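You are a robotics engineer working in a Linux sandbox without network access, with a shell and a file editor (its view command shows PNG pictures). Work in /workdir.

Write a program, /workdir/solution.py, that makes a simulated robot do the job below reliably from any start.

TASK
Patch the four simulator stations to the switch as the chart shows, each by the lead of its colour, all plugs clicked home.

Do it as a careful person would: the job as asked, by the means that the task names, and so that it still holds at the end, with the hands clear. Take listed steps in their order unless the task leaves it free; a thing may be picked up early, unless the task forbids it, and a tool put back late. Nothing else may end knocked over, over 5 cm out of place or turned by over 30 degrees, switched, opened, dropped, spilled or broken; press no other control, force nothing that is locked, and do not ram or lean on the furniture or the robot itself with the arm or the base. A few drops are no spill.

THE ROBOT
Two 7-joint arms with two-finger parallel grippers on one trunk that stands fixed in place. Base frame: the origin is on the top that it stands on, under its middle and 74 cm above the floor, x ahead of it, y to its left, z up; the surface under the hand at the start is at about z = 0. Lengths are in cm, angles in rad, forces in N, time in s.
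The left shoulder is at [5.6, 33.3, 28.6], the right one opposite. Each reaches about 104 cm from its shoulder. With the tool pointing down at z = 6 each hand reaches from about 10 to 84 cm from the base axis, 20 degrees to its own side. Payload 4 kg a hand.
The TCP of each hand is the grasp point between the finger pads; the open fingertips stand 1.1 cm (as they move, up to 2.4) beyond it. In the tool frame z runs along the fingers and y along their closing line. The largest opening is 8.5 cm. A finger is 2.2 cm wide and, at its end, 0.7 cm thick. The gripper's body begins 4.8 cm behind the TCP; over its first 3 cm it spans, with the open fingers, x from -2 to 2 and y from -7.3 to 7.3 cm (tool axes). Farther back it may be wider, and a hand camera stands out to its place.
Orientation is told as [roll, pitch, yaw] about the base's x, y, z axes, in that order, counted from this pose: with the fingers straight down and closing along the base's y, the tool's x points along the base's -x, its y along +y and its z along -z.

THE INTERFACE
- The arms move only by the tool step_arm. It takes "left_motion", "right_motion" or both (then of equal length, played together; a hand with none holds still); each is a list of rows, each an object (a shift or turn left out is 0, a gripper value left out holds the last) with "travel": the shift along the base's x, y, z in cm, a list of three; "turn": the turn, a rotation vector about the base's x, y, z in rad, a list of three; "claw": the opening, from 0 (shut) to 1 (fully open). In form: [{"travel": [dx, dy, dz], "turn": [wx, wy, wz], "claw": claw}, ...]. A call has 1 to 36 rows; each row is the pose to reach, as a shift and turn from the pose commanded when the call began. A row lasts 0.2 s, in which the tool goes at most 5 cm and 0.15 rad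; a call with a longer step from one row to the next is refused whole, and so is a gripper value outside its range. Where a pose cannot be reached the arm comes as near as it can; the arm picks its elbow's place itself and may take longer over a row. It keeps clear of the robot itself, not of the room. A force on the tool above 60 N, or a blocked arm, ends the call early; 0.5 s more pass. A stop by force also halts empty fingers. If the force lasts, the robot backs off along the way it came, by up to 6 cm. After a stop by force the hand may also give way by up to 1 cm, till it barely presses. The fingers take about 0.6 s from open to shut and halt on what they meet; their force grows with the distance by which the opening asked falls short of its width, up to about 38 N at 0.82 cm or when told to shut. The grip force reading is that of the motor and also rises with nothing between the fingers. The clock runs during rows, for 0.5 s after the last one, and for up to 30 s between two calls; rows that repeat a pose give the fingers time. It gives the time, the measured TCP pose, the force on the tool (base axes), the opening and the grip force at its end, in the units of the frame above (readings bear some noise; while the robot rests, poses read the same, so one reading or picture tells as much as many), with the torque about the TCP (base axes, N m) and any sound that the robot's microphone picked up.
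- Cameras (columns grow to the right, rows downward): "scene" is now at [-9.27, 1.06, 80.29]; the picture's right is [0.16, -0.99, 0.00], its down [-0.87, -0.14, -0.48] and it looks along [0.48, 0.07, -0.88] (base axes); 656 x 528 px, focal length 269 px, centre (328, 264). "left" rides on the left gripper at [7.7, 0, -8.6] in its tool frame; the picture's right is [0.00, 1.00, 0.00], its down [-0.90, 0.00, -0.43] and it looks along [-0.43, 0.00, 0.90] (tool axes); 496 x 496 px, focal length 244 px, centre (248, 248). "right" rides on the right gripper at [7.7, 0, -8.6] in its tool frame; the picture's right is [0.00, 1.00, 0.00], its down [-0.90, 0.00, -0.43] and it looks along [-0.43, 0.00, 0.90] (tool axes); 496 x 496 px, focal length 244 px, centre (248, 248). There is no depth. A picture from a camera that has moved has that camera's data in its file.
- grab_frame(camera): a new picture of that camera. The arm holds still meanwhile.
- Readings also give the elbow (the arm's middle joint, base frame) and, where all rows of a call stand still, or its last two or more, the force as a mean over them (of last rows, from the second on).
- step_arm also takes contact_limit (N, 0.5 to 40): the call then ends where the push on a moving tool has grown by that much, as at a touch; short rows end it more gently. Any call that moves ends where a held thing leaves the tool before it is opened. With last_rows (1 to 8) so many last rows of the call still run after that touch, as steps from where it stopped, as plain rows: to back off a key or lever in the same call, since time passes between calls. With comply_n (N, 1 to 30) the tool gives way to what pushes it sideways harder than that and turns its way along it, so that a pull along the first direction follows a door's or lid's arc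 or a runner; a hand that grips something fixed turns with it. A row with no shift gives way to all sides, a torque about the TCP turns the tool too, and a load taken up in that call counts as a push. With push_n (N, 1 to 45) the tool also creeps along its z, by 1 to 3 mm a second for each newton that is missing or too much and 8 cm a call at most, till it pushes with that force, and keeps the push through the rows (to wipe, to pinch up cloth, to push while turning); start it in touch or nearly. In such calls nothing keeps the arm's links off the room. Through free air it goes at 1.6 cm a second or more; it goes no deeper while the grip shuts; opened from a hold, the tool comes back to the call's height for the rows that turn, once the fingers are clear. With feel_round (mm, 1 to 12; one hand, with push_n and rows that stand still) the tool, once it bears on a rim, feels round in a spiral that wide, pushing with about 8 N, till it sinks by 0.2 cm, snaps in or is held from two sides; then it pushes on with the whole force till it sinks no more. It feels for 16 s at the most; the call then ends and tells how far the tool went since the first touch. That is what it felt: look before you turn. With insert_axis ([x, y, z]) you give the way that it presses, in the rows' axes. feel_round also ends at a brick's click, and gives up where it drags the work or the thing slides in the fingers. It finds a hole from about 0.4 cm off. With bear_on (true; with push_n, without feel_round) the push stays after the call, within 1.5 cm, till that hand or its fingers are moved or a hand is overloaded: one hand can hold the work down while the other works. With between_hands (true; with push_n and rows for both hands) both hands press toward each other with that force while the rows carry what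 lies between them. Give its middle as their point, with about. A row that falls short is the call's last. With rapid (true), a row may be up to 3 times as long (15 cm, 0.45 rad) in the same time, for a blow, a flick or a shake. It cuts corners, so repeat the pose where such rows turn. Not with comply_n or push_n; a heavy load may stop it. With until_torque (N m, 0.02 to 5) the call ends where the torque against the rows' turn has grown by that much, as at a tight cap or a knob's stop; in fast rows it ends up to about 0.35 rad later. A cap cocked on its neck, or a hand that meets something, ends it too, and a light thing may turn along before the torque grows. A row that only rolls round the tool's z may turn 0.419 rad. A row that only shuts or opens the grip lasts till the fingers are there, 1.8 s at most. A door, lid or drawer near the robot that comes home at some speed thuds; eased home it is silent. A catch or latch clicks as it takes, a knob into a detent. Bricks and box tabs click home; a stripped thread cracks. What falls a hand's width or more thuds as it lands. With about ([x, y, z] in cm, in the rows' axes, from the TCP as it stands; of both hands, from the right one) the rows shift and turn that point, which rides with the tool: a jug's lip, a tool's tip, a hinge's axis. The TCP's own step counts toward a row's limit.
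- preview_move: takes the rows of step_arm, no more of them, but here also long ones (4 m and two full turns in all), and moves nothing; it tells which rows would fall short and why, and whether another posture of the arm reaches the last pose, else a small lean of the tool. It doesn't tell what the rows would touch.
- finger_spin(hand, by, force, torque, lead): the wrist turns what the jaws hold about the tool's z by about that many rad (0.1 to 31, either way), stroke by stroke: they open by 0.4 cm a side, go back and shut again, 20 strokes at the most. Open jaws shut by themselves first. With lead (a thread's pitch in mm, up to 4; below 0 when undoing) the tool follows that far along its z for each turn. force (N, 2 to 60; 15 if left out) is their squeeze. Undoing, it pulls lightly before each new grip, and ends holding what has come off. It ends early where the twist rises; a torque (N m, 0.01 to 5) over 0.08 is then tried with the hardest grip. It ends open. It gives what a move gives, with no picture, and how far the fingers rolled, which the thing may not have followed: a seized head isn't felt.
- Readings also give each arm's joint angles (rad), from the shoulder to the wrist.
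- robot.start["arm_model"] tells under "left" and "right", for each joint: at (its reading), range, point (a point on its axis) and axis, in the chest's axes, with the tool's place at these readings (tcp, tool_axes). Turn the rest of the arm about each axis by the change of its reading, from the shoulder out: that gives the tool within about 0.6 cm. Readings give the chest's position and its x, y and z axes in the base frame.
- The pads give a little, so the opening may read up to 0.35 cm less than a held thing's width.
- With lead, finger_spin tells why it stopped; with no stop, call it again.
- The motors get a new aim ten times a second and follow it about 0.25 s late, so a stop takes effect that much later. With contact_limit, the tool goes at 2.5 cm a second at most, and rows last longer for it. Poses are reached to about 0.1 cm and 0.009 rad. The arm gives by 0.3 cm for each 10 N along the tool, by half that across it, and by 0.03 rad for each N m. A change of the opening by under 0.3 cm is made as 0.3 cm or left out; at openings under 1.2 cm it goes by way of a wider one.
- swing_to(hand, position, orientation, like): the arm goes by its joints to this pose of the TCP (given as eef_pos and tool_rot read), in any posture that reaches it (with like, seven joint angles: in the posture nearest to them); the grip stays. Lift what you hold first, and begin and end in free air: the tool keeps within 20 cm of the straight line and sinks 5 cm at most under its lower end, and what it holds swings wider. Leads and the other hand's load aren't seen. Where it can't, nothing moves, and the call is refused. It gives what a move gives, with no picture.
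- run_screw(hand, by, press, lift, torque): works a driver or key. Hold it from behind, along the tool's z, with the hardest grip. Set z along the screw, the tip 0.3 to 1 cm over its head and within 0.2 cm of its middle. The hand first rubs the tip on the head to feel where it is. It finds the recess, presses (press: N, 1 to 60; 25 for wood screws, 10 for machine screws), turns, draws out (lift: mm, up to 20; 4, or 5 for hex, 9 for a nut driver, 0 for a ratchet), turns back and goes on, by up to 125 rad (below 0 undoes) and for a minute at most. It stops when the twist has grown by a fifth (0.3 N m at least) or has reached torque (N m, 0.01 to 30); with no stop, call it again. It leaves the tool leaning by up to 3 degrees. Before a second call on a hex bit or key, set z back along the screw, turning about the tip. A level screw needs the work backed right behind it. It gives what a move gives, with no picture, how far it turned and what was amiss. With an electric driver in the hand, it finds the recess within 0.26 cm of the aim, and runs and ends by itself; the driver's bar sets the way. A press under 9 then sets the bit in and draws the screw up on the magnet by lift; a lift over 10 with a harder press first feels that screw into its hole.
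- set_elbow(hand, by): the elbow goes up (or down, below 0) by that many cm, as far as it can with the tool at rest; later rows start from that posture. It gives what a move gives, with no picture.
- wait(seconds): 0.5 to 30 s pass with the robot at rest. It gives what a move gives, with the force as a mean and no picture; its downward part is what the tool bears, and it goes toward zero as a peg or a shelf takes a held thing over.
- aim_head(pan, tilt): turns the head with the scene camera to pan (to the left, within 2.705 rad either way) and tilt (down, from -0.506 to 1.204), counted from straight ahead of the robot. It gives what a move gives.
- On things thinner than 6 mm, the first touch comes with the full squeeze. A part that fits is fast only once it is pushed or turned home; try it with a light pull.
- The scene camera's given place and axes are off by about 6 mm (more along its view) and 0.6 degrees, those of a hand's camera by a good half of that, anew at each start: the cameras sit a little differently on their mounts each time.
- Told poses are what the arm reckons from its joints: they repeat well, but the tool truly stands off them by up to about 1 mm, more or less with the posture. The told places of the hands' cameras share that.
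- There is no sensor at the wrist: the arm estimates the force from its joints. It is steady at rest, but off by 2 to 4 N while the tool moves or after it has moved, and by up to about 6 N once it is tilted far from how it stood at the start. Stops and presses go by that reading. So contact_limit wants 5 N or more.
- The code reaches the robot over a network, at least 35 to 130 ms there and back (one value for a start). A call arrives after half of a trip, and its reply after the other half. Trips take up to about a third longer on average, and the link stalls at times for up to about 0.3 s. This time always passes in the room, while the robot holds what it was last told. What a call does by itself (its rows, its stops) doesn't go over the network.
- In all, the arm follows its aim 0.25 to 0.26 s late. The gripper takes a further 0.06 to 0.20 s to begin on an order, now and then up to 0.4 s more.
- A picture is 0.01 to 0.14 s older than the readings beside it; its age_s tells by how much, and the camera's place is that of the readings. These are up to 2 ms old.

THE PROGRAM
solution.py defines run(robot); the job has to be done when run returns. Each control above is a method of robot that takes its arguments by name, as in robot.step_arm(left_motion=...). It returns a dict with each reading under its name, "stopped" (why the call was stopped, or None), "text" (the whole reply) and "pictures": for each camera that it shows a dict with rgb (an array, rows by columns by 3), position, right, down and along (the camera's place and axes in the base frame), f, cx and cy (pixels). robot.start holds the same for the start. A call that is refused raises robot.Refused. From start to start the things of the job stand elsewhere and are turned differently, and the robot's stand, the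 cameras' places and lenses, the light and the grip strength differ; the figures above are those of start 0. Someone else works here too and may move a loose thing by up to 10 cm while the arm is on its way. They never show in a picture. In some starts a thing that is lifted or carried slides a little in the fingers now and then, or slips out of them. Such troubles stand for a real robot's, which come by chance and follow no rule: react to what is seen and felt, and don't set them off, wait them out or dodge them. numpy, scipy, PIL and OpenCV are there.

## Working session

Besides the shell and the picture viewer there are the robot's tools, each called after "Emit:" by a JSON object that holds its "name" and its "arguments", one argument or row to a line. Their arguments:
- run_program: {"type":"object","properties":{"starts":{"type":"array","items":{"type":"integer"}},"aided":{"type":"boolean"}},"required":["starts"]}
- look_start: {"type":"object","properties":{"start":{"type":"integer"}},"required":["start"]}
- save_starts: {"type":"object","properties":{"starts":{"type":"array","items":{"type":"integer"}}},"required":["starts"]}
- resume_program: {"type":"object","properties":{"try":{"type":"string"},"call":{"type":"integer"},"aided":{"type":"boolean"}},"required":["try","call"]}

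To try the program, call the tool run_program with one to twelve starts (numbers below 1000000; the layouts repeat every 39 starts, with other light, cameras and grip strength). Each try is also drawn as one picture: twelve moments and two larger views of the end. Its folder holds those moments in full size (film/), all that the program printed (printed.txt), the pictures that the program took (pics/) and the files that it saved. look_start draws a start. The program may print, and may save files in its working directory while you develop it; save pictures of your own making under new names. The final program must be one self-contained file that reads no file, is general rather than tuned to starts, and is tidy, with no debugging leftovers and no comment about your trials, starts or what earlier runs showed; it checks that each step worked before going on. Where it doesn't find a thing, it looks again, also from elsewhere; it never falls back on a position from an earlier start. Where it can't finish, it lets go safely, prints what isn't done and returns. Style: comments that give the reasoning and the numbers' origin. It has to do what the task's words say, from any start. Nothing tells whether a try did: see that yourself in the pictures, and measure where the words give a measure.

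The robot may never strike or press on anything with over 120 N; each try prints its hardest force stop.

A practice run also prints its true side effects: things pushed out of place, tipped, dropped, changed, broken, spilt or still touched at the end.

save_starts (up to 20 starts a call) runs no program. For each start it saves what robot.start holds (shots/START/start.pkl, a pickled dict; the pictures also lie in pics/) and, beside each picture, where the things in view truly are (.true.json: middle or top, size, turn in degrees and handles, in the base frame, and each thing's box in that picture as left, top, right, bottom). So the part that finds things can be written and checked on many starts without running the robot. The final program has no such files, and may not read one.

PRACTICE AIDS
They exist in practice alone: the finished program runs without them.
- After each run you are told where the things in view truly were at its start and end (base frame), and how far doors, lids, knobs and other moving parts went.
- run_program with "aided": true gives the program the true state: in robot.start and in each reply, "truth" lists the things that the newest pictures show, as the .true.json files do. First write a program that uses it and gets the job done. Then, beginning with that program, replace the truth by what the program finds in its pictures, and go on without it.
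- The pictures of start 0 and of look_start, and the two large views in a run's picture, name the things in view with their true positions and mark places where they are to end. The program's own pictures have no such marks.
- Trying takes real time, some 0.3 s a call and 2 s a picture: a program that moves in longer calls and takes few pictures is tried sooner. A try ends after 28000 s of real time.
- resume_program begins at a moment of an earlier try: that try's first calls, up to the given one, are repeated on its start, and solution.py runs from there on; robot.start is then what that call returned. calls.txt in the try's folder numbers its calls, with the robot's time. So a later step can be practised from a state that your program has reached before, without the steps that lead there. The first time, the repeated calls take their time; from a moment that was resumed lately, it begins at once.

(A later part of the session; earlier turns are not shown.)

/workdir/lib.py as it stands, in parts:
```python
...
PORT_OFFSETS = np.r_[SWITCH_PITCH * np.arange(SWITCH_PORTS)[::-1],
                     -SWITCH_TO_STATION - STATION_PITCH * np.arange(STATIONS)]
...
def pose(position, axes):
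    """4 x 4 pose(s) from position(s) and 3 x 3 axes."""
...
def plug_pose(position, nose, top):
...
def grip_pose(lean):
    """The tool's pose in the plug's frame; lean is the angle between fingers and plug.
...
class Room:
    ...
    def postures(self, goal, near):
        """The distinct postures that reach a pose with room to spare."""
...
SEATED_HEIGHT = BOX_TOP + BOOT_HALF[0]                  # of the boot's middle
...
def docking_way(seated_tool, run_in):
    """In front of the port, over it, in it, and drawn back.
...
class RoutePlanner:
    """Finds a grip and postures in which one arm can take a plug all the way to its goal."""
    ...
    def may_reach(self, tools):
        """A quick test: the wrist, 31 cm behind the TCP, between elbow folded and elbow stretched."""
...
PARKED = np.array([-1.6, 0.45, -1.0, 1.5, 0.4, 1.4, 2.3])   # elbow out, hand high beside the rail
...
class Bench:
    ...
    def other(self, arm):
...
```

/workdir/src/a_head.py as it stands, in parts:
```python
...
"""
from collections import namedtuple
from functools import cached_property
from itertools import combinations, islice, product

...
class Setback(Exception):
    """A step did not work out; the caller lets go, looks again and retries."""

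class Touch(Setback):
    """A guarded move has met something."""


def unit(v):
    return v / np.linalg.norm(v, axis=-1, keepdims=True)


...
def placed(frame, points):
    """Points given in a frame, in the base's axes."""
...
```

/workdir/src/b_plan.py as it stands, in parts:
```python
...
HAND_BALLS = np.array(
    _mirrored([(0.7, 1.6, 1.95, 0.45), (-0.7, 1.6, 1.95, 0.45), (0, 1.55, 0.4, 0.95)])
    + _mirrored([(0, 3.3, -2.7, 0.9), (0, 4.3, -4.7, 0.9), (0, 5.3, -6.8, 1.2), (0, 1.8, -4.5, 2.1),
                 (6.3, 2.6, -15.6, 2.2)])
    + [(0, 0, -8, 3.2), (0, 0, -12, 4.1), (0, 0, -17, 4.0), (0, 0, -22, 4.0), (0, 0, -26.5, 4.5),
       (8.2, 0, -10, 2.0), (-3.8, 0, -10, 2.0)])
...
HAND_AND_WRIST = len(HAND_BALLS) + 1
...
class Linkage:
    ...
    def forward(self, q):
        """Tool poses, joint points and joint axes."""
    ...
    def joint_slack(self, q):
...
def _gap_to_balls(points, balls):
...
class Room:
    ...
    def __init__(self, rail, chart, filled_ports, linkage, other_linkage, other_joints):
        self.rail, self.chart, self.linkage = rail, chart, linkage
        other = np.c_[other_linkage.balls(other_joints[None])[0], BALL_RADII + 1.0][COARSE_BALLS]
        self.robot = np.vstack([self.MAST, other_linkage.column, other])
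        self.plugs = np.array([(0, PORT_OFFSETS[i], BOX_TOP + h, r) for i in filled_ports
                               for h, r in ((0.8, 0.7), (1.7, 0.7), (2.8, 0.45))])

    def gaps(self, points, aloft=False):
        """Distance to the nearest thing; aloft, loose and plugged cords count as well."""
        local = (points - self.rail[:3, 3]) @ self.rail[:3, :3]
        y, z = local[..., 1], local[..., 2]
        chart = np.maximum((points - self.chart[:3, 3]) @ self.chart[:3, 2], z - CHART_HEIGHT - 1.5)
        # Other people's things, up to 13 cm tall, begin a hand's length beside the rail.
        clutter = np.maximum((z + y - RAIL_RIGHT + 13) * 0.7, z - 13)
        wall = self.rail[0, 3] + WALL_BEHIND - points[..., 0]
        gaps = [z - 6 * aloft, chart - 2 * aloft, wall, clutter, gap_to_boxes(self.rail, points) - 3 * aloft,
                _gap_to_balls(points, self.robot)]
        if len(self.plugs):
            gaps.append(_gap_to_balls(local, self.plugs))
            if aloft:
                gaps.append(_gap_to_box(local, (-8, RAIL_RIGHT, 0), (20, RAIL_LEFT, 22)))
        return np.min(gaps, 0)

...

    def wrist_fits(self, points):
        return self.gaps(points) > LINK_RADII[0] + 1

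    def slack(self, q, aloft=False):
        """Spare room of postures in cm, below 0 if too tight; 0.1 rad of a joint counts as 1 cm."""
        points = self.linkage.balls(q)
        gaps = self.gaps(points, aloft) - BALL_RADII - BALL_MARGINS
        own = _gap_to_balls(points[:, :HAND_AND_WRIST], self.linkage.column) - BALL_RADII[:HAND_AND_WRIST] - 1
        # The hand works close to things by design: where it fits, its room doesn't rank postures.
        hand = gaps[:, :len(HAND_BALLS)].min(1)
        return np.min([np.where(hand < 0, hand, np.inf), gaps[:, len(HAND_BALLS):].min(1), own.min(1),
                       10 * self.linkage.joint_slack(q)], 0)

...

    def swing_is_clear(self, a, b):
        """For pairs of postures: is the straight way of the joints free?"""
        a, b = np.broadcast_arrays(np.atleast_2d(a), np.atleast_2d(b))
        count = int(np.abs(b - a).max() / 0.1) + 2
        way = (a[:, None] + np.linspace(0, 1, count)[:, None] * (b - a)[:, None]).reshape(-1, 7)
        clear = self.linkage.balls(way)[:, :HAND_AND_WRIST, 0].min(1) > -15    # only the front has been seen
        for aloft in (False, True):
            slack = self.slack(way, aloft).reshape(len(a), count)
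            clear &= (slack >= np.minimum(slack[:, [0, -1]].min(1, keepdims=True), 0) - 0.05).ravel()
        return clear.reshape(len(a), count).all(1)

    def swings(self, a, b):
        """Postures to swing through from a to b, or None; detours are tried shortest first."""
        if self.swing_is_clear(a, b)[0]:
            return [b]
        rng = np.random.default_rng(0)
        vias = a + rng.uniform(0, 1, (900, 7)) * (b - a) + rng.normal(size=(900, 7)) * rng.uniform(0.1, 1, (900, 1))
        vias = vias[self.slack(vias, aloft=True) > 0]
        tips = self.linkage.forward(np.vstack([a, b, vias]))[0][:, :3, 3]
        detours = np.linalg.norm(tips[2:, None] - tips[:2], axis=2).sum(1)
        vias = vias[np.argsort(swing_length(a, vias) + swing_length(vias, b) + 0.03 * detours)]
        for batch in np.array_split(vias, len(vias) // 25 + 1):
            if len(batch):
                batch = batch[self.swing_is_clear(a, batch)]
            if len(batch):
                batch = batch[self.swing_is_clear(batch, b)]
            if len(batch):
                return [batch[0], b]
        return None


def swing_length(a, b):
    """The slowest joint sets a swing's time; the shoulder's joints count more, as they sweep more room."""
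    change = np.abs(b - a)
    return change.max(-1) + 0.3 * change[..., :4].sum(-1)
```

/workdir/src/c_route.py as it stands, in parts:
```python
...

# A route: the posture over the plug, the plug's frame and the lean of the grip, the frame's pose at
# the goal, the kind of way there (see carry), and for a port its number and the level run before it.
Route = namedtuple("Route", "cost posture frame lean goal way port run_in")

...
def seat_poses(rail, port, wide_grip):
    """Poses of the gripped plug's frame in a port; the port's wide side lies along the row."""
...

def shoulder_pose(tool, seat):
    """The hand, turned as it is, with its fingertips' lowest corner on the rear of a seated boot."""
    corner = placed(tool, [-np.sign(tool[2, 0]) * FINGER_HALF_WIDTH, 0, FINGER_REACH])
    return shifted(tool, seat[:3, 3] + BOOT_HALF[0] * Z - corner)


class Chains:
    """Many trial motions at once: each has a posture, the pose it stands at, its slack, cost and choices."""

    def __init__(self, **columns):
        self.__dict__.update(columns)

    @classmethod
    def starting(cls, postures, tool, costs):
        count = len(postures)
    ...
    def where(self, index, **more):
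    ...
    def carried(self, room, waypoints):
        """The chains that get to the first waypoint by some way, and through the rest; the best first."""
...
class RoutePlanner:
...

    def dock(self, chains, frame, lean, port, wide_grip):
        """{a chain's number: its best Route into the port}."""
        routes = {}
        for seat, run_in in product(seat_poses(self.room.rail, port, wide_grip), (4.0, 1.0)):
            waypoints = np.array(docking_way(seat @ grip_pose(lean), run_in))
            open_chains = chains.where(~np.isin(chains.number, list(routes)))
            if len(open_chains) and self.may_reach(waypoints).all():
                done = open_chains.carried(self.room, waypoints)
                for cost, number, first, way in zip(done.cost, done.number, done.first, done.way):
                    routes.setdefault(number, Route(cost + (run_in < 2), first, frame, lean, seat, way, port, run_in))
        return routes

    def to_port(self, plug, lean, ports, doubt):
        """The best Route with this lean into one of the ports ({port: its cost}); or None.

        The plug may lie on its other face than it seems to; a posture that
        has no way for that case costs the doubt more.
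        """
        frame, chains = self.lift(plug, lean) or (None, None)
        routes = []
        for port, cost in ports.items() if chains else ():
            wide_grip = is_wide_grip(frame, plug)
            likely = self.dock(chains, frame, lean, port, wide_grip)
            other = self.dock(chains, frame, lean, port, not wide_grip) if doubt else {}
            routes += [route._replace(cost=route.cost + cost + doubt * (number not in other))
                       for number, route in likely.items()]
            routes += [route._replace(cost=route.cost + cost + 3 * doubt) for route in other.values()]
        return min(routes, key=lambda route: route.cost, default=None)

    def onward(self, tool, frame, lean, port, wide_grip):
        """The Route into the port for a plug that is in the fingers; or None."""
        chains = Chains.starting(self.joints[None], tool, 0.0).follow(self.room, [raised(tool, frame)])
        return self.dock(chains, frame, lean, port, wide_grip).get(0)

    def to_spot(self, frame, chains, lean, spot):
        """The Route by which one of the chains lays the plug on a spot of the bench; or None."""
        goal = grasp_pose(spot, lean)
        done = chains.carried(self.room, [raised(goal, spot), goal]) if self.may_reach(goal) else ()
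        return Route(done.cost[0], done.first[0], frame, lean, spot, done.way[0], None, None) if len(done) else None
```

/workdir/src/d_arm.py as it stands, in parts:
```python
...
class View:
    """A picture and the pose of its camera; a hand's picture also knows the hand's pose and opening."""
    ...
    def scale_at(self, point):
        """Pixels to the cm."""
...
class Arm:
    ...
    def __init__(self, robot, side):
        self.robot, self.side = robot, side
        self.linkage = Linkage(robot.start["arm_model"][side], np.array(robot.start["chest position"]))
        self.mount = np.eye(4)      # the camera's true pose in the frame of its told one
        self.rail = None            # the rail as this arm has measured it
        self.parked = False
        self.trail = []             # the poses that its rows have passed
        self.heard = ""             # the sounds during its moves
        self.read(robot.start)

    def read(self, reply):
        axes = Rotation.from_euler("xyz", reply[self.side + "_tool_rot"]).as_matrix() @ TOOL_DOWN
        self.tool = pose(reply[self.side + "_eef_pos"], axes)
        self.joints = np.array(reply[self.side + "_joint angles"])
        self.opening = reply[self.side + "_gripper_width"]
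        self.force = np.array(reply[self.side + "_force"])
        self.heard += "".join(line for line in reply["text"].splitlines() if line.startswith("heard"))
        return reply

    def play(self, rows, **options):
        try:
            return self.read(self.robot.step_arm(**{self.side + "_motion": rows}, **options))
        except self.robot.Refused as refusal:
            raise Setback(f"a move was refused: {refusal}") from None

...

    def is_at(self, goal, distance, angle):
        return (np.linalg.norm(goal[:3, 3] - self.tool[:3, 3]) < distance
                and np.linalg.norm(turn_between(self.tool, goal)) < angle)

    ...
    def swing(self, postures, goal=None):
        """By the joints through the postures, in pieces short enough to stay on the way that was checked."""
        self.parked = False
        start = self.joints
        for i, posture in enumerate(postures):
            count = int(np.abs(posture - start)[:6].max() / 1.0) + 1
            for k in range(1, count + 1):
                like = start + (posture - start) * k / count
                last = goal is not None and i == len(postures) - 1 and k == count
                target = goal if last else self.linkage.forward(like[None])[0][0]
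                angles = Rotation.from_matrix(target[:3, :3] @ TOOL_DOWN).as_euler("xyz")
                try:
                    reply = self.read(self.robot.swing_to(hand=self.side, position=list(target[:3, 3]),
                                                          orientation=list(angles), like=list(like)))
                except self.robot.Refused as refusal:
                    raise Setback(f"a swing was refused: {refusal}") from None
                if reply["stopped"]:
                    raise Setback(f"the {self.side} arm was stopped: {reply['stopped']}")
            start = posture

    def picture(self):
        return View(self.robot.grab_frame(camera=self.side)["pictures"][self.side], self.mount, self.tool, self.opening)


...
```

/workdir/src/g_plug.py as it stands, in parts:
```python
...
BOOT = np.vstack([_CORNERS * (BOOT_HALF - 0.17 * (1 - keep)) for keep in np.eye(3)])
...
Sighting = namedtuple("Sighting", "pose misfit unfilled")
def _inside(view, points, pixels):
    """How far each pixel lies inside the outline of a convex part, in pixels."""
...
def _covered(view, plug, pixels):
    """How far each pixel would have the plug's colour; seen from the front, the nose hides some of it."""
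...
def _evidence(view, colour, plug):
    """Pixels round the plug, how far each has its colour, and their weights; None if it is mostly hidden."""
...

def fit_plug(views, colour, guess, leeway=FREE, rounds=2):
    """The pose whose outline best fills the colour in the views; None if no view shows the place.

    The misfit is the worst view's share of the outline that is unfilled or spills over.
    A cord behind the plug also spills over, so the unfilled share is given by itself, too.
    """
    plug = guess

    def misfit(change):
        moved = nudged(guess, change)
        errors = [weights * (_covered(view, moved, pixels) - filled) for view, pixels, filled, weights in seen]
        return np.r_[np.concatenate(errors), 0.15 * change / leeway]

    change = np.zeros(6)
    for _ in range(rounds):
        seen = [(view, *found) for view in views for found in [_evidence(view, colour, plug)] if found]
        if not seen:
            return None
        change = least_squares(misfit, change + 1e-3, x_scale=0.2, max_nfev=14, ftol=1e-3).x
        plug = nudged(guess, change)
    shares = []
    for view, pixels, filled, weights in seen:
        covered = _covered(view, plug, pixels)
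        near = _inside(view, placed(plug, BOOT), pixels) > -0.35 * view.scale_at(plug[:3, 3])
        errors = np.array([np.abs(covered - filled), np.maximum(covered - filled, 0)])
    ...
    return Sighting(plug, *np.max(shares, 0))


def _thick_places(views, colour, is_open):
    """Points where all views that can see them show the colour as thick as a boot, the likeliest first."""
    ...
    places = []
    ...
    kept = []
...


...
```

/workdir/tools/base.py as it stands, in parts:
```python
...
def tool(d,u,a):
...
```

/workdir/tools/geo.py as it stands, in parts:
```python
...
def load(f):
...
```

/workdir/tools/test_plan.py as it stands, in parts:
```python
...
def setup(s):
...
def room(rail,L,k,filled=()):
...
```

View /workdir/v/a.png

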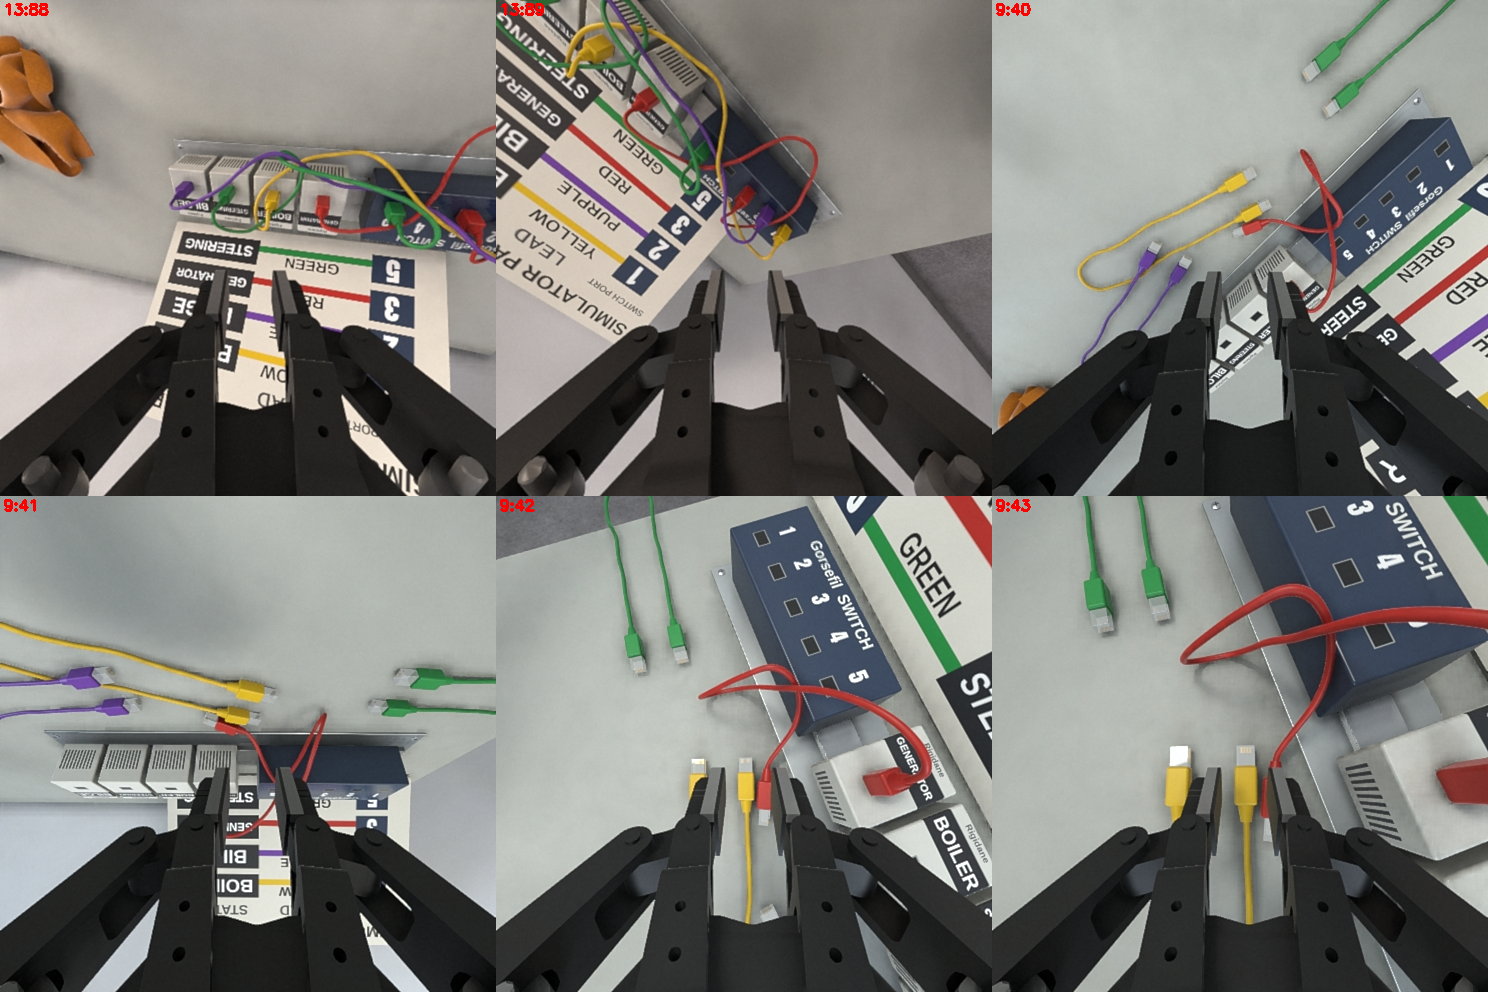

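```bash
cd /workdir; cat tools/test_plan.py | head -40; python - <<'EOF'
import pickle,numpy as np
R=pickle.load(open('rough.pkl','rb'))
print(type(R))
from collections import Counter
try:
    for k,v in R.items(): print(k,np.round(v[:2,3]),end='; ')
except Exception as e: print(e)
EOF
grep -h -i "pop" runs/018_*/log.txt | cut -c1-200 | head -20; grep -h "refused" runs/018_*/log.txt | grep SETBACK | cut -c1-260 | sed 's/^ *[0-9.]* #[0-9]* v[0-9]* //' | sed 's/[0-9.]\+/N/g' | sort | uniq -c
```

```text
import sys,pickle,json,time; sys.path.insert(0,'/workdir')
import lib
from lib import *
rough=pickle.load(open('/workdir/rough.pkl','rb')); rough[31]=(42,52.8)
WANT={'yellow':(0,6),'purple':(1,8),'red':(2,5),'green':(4,7)}
def setup(s):
    st=pickle.load(open(f'/workdir/shots/{s}/start.pkl','rb'))
    T=json.load(open(f'/workdir/shots/{s}/pics/000_scene.true.json'))['things']
    row=min([31.7,36.7,41.7],key=lambda v:abs(v-rough[s][0])); yc=rough[s][1]
    rail=pose([row,yc-6.8,0],np.eye(3))
    L={k:Linkage(st['arm_model'][k],np.array(st['chest position'])) for k in('left','right')}
    plugs=[]
    for t in T:
        if 'plug' in t['name']:
            a=np.radians(t['yaw']+90); n=np.array([np.cos(a),np.sin(a),0])
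            c=np.array(t['centre'])-.65*n; c[2]=.65
            plugs.append((t['name'].split()[0],plug_pose(c,n,Z)))
    return st,rail,L,plugs
def room(rail,L,k,filled=()):
    return Room(rail,chart_face(rail,8.5,0),filled,L[k],L['left' if k=='right' else 'right'],PARKED)
if __name__=='__main__':
  for s in eval(sys.argv[1]):
    st,rail,L,plugs=setup(s); print('start',s,rail[:2,3].round(1))
    for col,P in plugs[::2]:
        line=f'  {col:7s}{np.round(P[:2,3])} {np.degrees(np.arctan2(P[1,0],P[0,0])):.0f}'
        for k in L:
            pl=RoutePlanner(room(rail,L,k),np.array(st[k+'_joint angles']),None,None)
            ok=[];d={p:[] for p in WANT[col]}
            for frame,lean,ch in pl.lifts(P,np.radians([24,30,38,46,54,62,70])):
                ok.append(round(np.degrees(lean)))
                for p in d:
                    if pl.dock(ch,lean,seat_poses(rail,p,True)): d[p].append(ok[-1])
            line+=f' | {k[0]} pick>={min(ok,default=None)} {d}'
        print(line,flush=True)
<class 'dict'>
tuple indices must be integers or slices, not tuple
1401.7 #702 v223     step_arm {'contact_limit': 15} None ['heard: pop'] ['F[ 0.3 -3.1 -1.5] at[39.44 11.   12.96] w1.40']
 925.7 #427 v111     step_arm {'contact_limit': 15} None ['heard: pop'] ['F[ 0.4  1.9 -0.9] at[41.46 36.64 13.16] w1.31']
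1344.8 #588 v150     swing_to {'hand': 'right'} stopped (right hand): the arm was blocked; the commanded pose is now the measured one ['heard: pop, pop, thud'] []
 713.3 #337 v94     step_arm {'contact_limit': 15} None ['heard: pop'] ['F[-1.1  0.3 -1.1] at[29.66  8.71 13.01] w1.43']
 817.0 #399 v111     step_arm {'contact_limit': 15} None ['heard: pop'] ['F[1.  1.2 0.7] at[21.46 15.21 11.19] w1.40']
 179.9 #87 v25     step_arm {'contact_limit': 15} None ['heard: pop'] ['F[ 0.7  1.6 -1.7] at[18.01 19.21 11.32] w1.32']
2343.5 #994 v259     step_arm {'contact_limit': 15} None ['heard: pop'] ['F[ 2.  -1.2 -0.9] at[41.77 36.48 13.17] w1.33']
2430.9 #1036 v271     step_arm {'contact_limit': 15} stopped in row 2 (left hand): the force on the tool changed by as much as was asked; the commanded pose now lies on the row's line, as far along as
1820.4 #876 v243     step_arm {'contact_limit': 15} None ['heard: pop'] ['F[ 0.9 -0.9  0.6] at[28.73 -6.32 11.42] w1.33']
 325.3 #153 v39     swing_to {'hand': 'left'} None ['heard: pop'] []
 615.8 #278 v76     swing_to {'hand': 'right'} None ['heard: pop'] []
1472.0 #670 v177     step_arm {'contact_limit': 15} None ['heard: pop'] ['F[-2.   0.9  0.2] at[21.85 25.76 10.8 ] w1.39']
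 275.0 #131 v35     swing_to {'hand': 'left'} None ['heard: pop'] []
 790.6 #385 v105     step_arm {'contact_limit': 15} None ['heard: pop'] ['F[-2.3  0.4  0.2] at[39.66 16.34 13.37] w1.40']
 929.4 #446 v119     swing_to {'hand': 'right'} None ['heard: pop'] []
2124.2 #1035 v289     step_arm {'contact_limit': 15} None ['heard: pop'] ['F[-5.   0.  -1.3] at[39.51  9.55 13.52] w1.44']
2354.6 #1151 v328     step_arm {'contact_limit': 15} None ['heard: pop'] ['F[ 1.6 -3.2 -1.6] at[31.1   8.35 11.33] w1.44']
2550.2 #1256 v359     step_arm {'contact_limit': 15} None ['heard: pop'] ['F[ 0.4 -2.8 -2.1] at[41.6  27.21 13.26] w1.32']
2657.2 #1313 v377     step_arm {'contact_limit': 15} None ['heard: pop'] ['F[ 1.4 -4.  -0.5] at[39.53 26.17 10.79] w1.40']
      1 SETBACK in grip : a swing was refused: it found no way there; nothing moved  mis N/N
     32 SETBACK in look_across : a swing was refused: it found no way there; nothing moved  mis N/N
      9 SETBACK in look_for : a swing was refused: it found no way there; nothing moved  mis N/N
```

```bash
cd /workdir; python - <<'EOF'
import pickle,numpy as np
R=pickle.load(open('rough.pkl','rb')); R[31]=(42,52.8)
from collections import defaultdict
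D=defaultdict(list)
for k,v in R.items(): D[(min([31.7,36.7,41.7],key=lambda x:abs(x-v[0])),int(round((v[1]-6.8-1)/5)*5+1))].append(k)
for k in sorted(D): print(k,D[k])
EOF
cat > tools/t30.py <<'EOF'
# reach table: per rail position, port, direction: which arms & leans can dock
from test_plan import *
st,rail,L,plugs=setup(0)
for row,y in eval(sys.argv[1]):
    rail=pose([row,y,0],np.eye(3)); print('rail',row,y)
    for d,top in (('F',-X),('L',Y),('R',-Y)):
        line=f' {d} '
        for port in (0,1,2,4,5,6,7,8):
            cell=''
            for k in ('left','right'):
                R=room(rail,L,k); pl=RoutePlanner(R,PARKED); ok=[]
                for lean in (70,62,54,46,38,30):
                    good=False
                    for sg in (1,-1):
                        for s in (1,-1):
                            seat=rail@plug_pose([0,PORT_OFFSETS[port],SEATED_HEIGHT],-Z,s*top); tool=seat@grip_pose(np.radians(sg*lean))
                            if -tool[:3,2]@top<=0: continue
                            w=np.array(docking_way(tool,4.0))
                            if pl.may_reach(w).all() and len(R.postures(tool,PARKED)): good=True
                    if good: ok.append(lean)
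                cell+=(f'{k[0]}{max(ok)}' if ok else '   ')
            line+=f'| p{port} {cell}'
        print(line,flush=True)
EOF
cd tools; python t30.py '[(31.7,16),(36.7,11),(41.7,11),(41.7,21),(41.7,46)]'
```

```text
(31.7, 16) [13, 17, 28]
(36.7, 11) [2, 3, 4, 5, 6, 7, 10, 11, 15, 16, 18, 21, 27, 30, 32, 33, 37, 38]
(36.7, 16) [20]
(41.7, 11) [0, 12, 19, 24, 25, 34]
(41.7, 16) [8, 9, 14, 22, 23, 26, 29, 35, 36]
(41.7, 21) [1]
(41.7, 46) [31]
rail 31.7 16
 F | p0       | p1       | p2    r70| p4    r70| p5 l30r54| p6 l38r38| p7 l38r38| p8 l54r30
 L | p0 l70   | p1 l70   | p2 l70   | p4 l62   | p5    r38| p6 l30r46| p7 l46r62| p8 l62r62
 R | p0 l62r62| p1 l62r62| p2 l62r62| p4 l62r62| p5 l62r62| p6 l62r38| p7 l54r30| p8 l38   
rail 36.7 11
 F | p0    r30| p1    r70| p2    r70| p4 l30r70| p5 l54r54| p6 l54r54| p7 l62r38| p8 l70   
 L | p0 l70   | p1 l70   | p2 l70   | p4 l62r30| p5 l62r46| p6 l62r54| p7 l62r62| p8 l62r62
 R | p0 l62r62| p1 l62r62| p2 l62r62| p4 l62r62| p5 l62r62| p6 l46r62| p7 l38r62| p8    r62
rail 41.7 11
 F | p0    r38| p1    r70| p2    r70| p4 l38r70| p5 l70r70| p6 l62r62| p7 l70r70| p8 l70r30
 L | p0 l70   | p1 l70   | p2 l70   | p4 l62   | p5 l62r38| p6 l62r54| p7 l62r62| p8 l62r62
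 R | p0 l62r62| p1 l62r62| p2 l62r62| p4 l62r62| p5 l54r62| p6 l38r62| p7 l30r62| p8    r62
rail 41.7 21
 F | p0    r30| p1    r30| p2    r38| p4    r70| p5 l30r70| p6 l70r70| p7 l70r70| p8 l70r70
 L | p0 l70   | p1 l70   | p2 l70   | p4 l62   | p5 l62   | p6 l62r30| p7 l62r38| p8 l62r54
 R | p0 l62r62| p1 l62r62| p2 l62r62| p4 l62r62| p5 l62r62| p6 l62r62| p7 l54r62| p8 l38r62
rail 41.7 46
 F | p0 l70   | p1 l38   | p2 l30   | p4       | p5       | p6    r30| p7    r38| p8    r46
 L | p0 l62   | p1 l70   | p2 l70   | p4 l62   | p5 l62   | p6 l62   | p7 l62   | p8 l62   
 R | p0 l62   | p1 l62r62| p2 l62r62| p4 l62r62| p5 l62r62| p6 l62r62| p7 l62r62| p8 l62r62
```

```bash
cd /workdir; mkdir -p old/src_018; cp src/*.py old/src_018/; python - <<'EOF'
import re
def sub(path, old, new, count=1):
    s=open(path).read(); assert old in s, (path, old[:60]); open(path,'w').write(s.replace(old,new,count))
def cut(path, start, end, new):
    s=open(path).read(); i=s.index(start); j=s.index(end,i) if end else len(s); open(path,'w').write(s[:i]+new+s[j:])

sub('src/a_head.py','from collections import namedtuple','from collections import Counter, namedtuple')
sub('src/a_head.py','combinations, islice, product','combinations, islice, permutations, product')
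sub('src/a_head.py','''class Touch(Setback):
    """A guarded move has met something."""
''','''class Touch(Setback):
    """A guarded move has met something."""


class Refusal(Setback):
    """The robot has declined a move; nothing has moved."""
''')

# ---- b_plan
p='src/b_plan.py'
sub(p,"        self.rail, self.chart, self.linkage = rail, chart, linkage\n","        self.rail, self.chart, self.linkage, self.filled = rail, chart, linkage, list(filled_ports)\n")
sub(p,"                _gap_to_balls(points, self.robot)]","                _gap_to_balls(points, self.robot) - 1.5 * aloft]")
sub(p,'''    def wrist_fits(self, points):''','''    def is_awkward(self, port, seat):
        """A hand that leans over filled ports, or back among the arches, tends to hook a cord."""
        back, left = seat[:3, 2] @ self.rail[:3, :2]
        return any(back > 0.5 or left * (PORT_OFFSETS[other] - PORT_OFFSETS[port]) > 1 for other in self.filled)

    def wrist_fits(self, points):''')
sub(p,'''        return np.min([np.where(hand < 0, hand, np.inf), gaps[:, len(HAND_BALLS):].min(1), own.min(1),
                       10 * self.linkage.joint_slack(q)], 0)''','''        in_front = points[:, :HAND_AND_WRIST, 0].min(1) + 15            # what is behind the robot hasn't been seen
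        return np.min([np.where(hand < 0, hand, np.inf), gaps[:, len(HAND_BALLS):].min(1), own.min(1), in_front,
                       10 * self.linkage.joint_slack(q)], 0)''')
cut(p,'    def swing_is_clear','def swing_length','''    def swing_is_clear(self, a, b):
        """For pairs of postures: is the straight way of the joints free, or no tighter than its ends?"""
        a, b = np.broadcast_arrays(np.atleast_2d(a), np.atleast_2d(b))
        count = int(np.abs(b - a).max() / 0.1) + 2
        way = (a[:, None] + np.linspace(0, 1, count)[:, None] * (b - a)[:, None]).reshape(-1, 7)
        clear = True
        for aloft in (False, True):
            slack = self.slack(way, aloft).reshape(len(a), count)
            clear &= (slack >= np.minimum(slack[:, [0, -1]].min(1, keepdims=True), 0) - 0.05).all(1)
        return clear

    def swings(self, a, b, variant=0):
        """Postures to swing through from a to b, or None; each variant above 0 gives another detour."""
        if not variant and self.swing_is_clear(a, b)[0]:
            return [b]
        rng = np.random.default_rng(variant)
        vias = a + rng.uniform(0, 1, (900, 7)) * (b - a) + rng.normal(size=(900, 7)) * rng.uniform(0.1, 1, (900, 1))
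        vias = vias[self.slack(vias, aloft=True) > 0.5 + variant]
        tips = self.linkage.forward(np.vstack([a, b, vias]))[0][:, :3, 3]
        detours = np.linalg.norm(tips[2:, None] - tips[:2], axis=2).sum(1)
        vias = vias[np.argsort(swing_length(a, vias) + swing_length(vias, b) + 0.03 * detours)]
        firsts, lasts = [], []
        for batch in _batches(vias):
            first, last = self.swing_is_clear(a, batch), self.swing_is_clear(batch, b)
            if (first & last).any():
                return [batch[first & last][0], b]
            firsts += list(batch[first])
            lasts += list(batch[last])
        pairs = sorted(product(firsts[:40], lasts[:40]), key=lambda pair: swing_length(*pair))
        for batch in _batches(np.array(pairs[:400])):
            clear = self.swing_is_clear(batch[:, 0], batch[:, 1])
            if clear.any():
                return [*batch[clear][0], b]
        return None


def _batches(items, size=25):
    return (items[i:i + size] for i in range(0, len(items), size))


''')

# ---- c_route
p='src/c_route.py'
sub(p,'''# A route: the posture over the plug, the plug's frame and the lean of the grip, the frame's pose at
# the goal, the kind of way there (see carry), and for a port its number and the level run before it.
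Route = namedtuple("Route", "cost posture frame lean goal way port run_in")''','''AWKWARD_COST = 12.0             # costs count roughly in rad of joint travel; a plain route has 3 to 8

# A route: the posture over the plug, the plug's frame and the lean of the grip, the frame's pose at
# the goal, the kind of way there (see carry), and for a port its number, the level run before it
# and whether the hand leans awkwardly there.
Route = namedtuple("Route", "cost posture frame lean goal way port run_in awkward", defaults=(None, None, False))''')
cut(p,'def shoulder_pose','class Chains','')
cut(p,'    def dock(','    def to_port(','''    def dock(self, chains, frame, lean, port, wide_grip):
        """{a chain's number: its best Route into the port}."""
        routes = {}
        options = [(AWKWARD_COST * awkward + 2.0 * (run_in < 2), seat, run_in, awkward)
                   for seat in seat_poses(self.room.rail, port, wide_grip) for run_in in (4.0, 1.0)
                   for awkward in [self.room.is_awkward(port, seat)]]
        for extra, seat, run_in, awkward in sorted(options, key=lambda option: option[0]):
            waypoints = np.array(docking_way(seat @ grip_pose(lean), run_in))
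            hopeful = chains.where([number not in routes or routes[number].cost > cost + extra + 1.5
                                    for number, cost in zip(chains.number, chains.cost)])
            if len(hopeful) and self.may_reach(waypoints).all():
                done = hopeful.carried(self.room, waypoints)
                for cost, number, first, way in zip(done.cost + extra, done.number, done.first, done.way):
                    if number not in routes or cost < routes[number].cost:
                        routes[number] = Route(cost, first, frame, lean, seat, way, port, run_in, awkward)
        return routes

''')
sub(p,'''            routes += [route._replace(cost=route.cost + cost + doubt * (number not in other))
                       for number, route in likely.items()]''','''            routes += [route._replace(cost=route.cost + cost + doubt * (number not in other or other[number].awkward))
                       for number, route in likely.items()]''')
sub(p,"spot, done.way[0], None, None) if len(done)","spot, done.way[0]) if len(done)")
sub(p,'''        return self.dock(chains, frame, lean, port, wide_grip).get(0)''','''        return self.dock(chains, frame, lean, port, wide_grip).get(0) if len(chains) else None''')

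# ---- d_arm
p='src/d_arm.py'
sub(p,'raise Setback(f"a move was refused','raise Refusal(f"a move was refused')
sub(p,'raise Setback(f"a swing was refused','raise Refusal(f"a swing was refused')
sub(p,'''        self.heard = ""             # the sounds during its moves''','''        self.latches = 0            # snaps heard during its calls, less pops: a latch takes with one and lets go with the other''')
sub(p,'''        self.heard += "".join(line for line in reply["text"].splitlines() if line.startswith("heard"))''','''        self.latches += sum(line.count("snap") - line.count("pop")
                            for line in reply["text"].splitlines() if line.startswith("heard"))''')
sub(p,'''        return View(self.robot.grab_frame(camera=self.side)["pictures"][self.side], self.mount, self.tool, self.opening)''','''        reply = self.read(self.robot.grab_frame(camera=self.side))
        return View(reply["pictures"][self.side], self.mount, self.tool, self.opening)''')
sub(p,'''    def is_at(self, goal''','''    def press_down(self, latches):
        """Push straight down till more than so many latches have taken, with 45 N at most; then ease off.

        The arm gives like a spring of 15 to 30 N a cm, and rows count from the
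        pose asked: so it goes in short steps, and takes back what it didn't sink.
        """
        height, step = self.tool[2, 3], 0.25
        for _ in range(20):
            if self.latches > latches or self.force[2] > 45:
                break
            stopped = self.play([{"travel": [0, 0, -step]}] * 2)["stopped"]
            height = self.tool[2, 3] if stopped else height - step
        self.play([{"travel": [0, 0, self.tool[2, 3] - height]}] * 2)

    def is_at(self, goal''')

# ---- g_plug
p='src/g_plug.py'
cut(p,'''    shares = []
''','def _thick_places','''    return Sighting(plug, *np.max([_shares(plug, *evidence) for evidence in seen], 0))


def unfilled_share(view, colour, plug):
    """How much of a plug's outline lacks its colour in a view; None if the view doesn't show the place."""
    found = _evidence(view, colour, plug)
    return found and _shares(plug, view, *found)[1]


def showing(views, colour, plug):
    """The views that show a plug at this pose."""
    return [view for view in views for share in [unfilled_share(view, colour, plug)] if share is not None and share < 0.3]


''')
sub(p,'''def fit_plug(views''','''def _shares(plug, view, pixels, filled, weights):
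    """The shares of the boot's outline that are unfilled or spill over, and that are unfilled."""
    covered = _covered(view, plug, pixels)
    near = _inside(view, placed(plug, BOOT), pixels) > -0.35 * view.scale_at(plug[:3, 3])
    errors = np.array([np.abs(covered - filled), np.maximum(covered - filled, 0)])
    return errors @ (weights * near) / (covered @ (weights * near) + 1e-6)


def fit_plug(views''')
EOF
cat src/e_rail.py | head -50; grep -n "def colour_strengths" -A14 src/*.py
```

```text
# ---------------------------------------------------------------- seeing the rail and the chart

PORT_HALF = np.array([0.45, 0.63])          # of a port's dark window: across the row, along it


def plane_grid(frame, forward, leftward, per_cm, height=0.0):
    """Points of a frame's x-y plane as seen from the robot: far rows first, left columns first."""
    xs = np.arange(forward[1], forward[0] - 1e-6, -1 / per_cm)
    ys = np.arange(leftward[1], leftward[0] - 1e-6, -1 / per_cm)
    return placed(frame, np.stack(np.broadcast_arrays(xs[:, None], ys, height), -1))


def grey(rgb):
    return rgb.astype(np.float32).mean(-1)


def port_points(rail):
    return placed(rail, [(0, y, BOX_TOP) for y in PORT_OFFSETS])


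def glimpse_rail(view):
    """The rail to about 2 cm, from afar: a navy block with a row of white boxes on its right."""
    grid = plane_grid(np.eye(4), (15, 70), (-70, 80), 2, BOX_TOP)
    colours = view.sample(grid) / np.median(view.rgb.reshape(-1, 3), 0).clip(1)
    navy = np.clip((colours[..., 2] - colours[..., :2].max(-1)) / (colours.sum(-1) + 0.3), 0, 0.1) * 10
    block = ndimage.uniform_filter(navy, (18, 32))
    beside = np.roll(ndimage.uniform_filter(colours.min(-1), (12, 40)), -44, 1)
    score = block * np.clip(beside, 0, 1)
    best = np.unravel_index(score.argmax(), score.shape)
    if score[best] < 0.25:
        return None
    # The block's front face shows too, so its middle lies about on the row of ports.
    return pose([grid[best][0], grid[best][1] - PORT_OFFSETS[2], 0], np.eye(3))


def _window_edge(half_rows, half_columns, per_cm):
    """A picture of the distance in cm from a port window's edge, below 0 inside."""
    rows, columns = np.mgrid[-half_rows:half_rows + 1, -half_columns:half_columns + 1] / per_cm
    return np.maximum(np.abs(rows) - PORT_HALF[0], np.abs(columns) - PORT_HALF[1]).astype(np.float32)


def _edges(view, grid, per_cm):
    """Edge strength; glare can make a window lighter than its box, but its edges stay."""
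    image = np.log(view.sample(grid, grey(view.rgb)) + 25)
    edges = ndimage.gaussian_gradient_magnitude(image, 0.06 * per_cm)
    return (edges * ndimage.minimum_filter(view.sample(grid, view.unhidden), 7)).astype(np.float32)


def align_rail(view, rail):
src/f_chart.py:8:def colour_strengths(rgb):
src/f_chart.py-9-    """{colour: picture of how far each pixel lies from grey toward it}, with the colour cast taken out."""
src/f_chart.py-10-    image = rgb.astype(np.float32)
src/f_chart.py-11-    samples = image[::4, ::4].reshape(-1, 3)
src/f_chart.py-12-    # Bench, wall, paper and stations are all neutral, and they fill most of the lighter half.
src/f_chart.py-13-    light = np.median(samples[samples.min(1) >= np.percentile(samples.min(1), 55)], 0).clip(1)
src/f_chart.py-14-    hue, saturation, value = np.moveaxis(cv2.cvtColor(image / light, cv2.COLOR_RGB2HSV), -1, 0)
src/f_chart.py-15-    # Chroma mixes evenly at an edge; in the shade, as between the fingers, it is made up for the lost light.
src/f_chart.py-16-    chroma = saturation * value * 0.45 / np.clip(value, 0.2, 0.45)
src/f_chart.py-17-    return {name: chroma * (np.abs((hue - middle + 180) % 360 - 180) < half) * (saturation > 0.16)
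src/f_chart.py-18-            for name, (middle, half) in HUES.items()}
src/f_chart.py-19-
src/f_chart.py-20-
src/f_chart.py-21-def chart_face(rail, foot, yaw):
src/f_chart.py-22-    """The chart's frame: x up its slope from the bench, y along it, z out of its face."""
```

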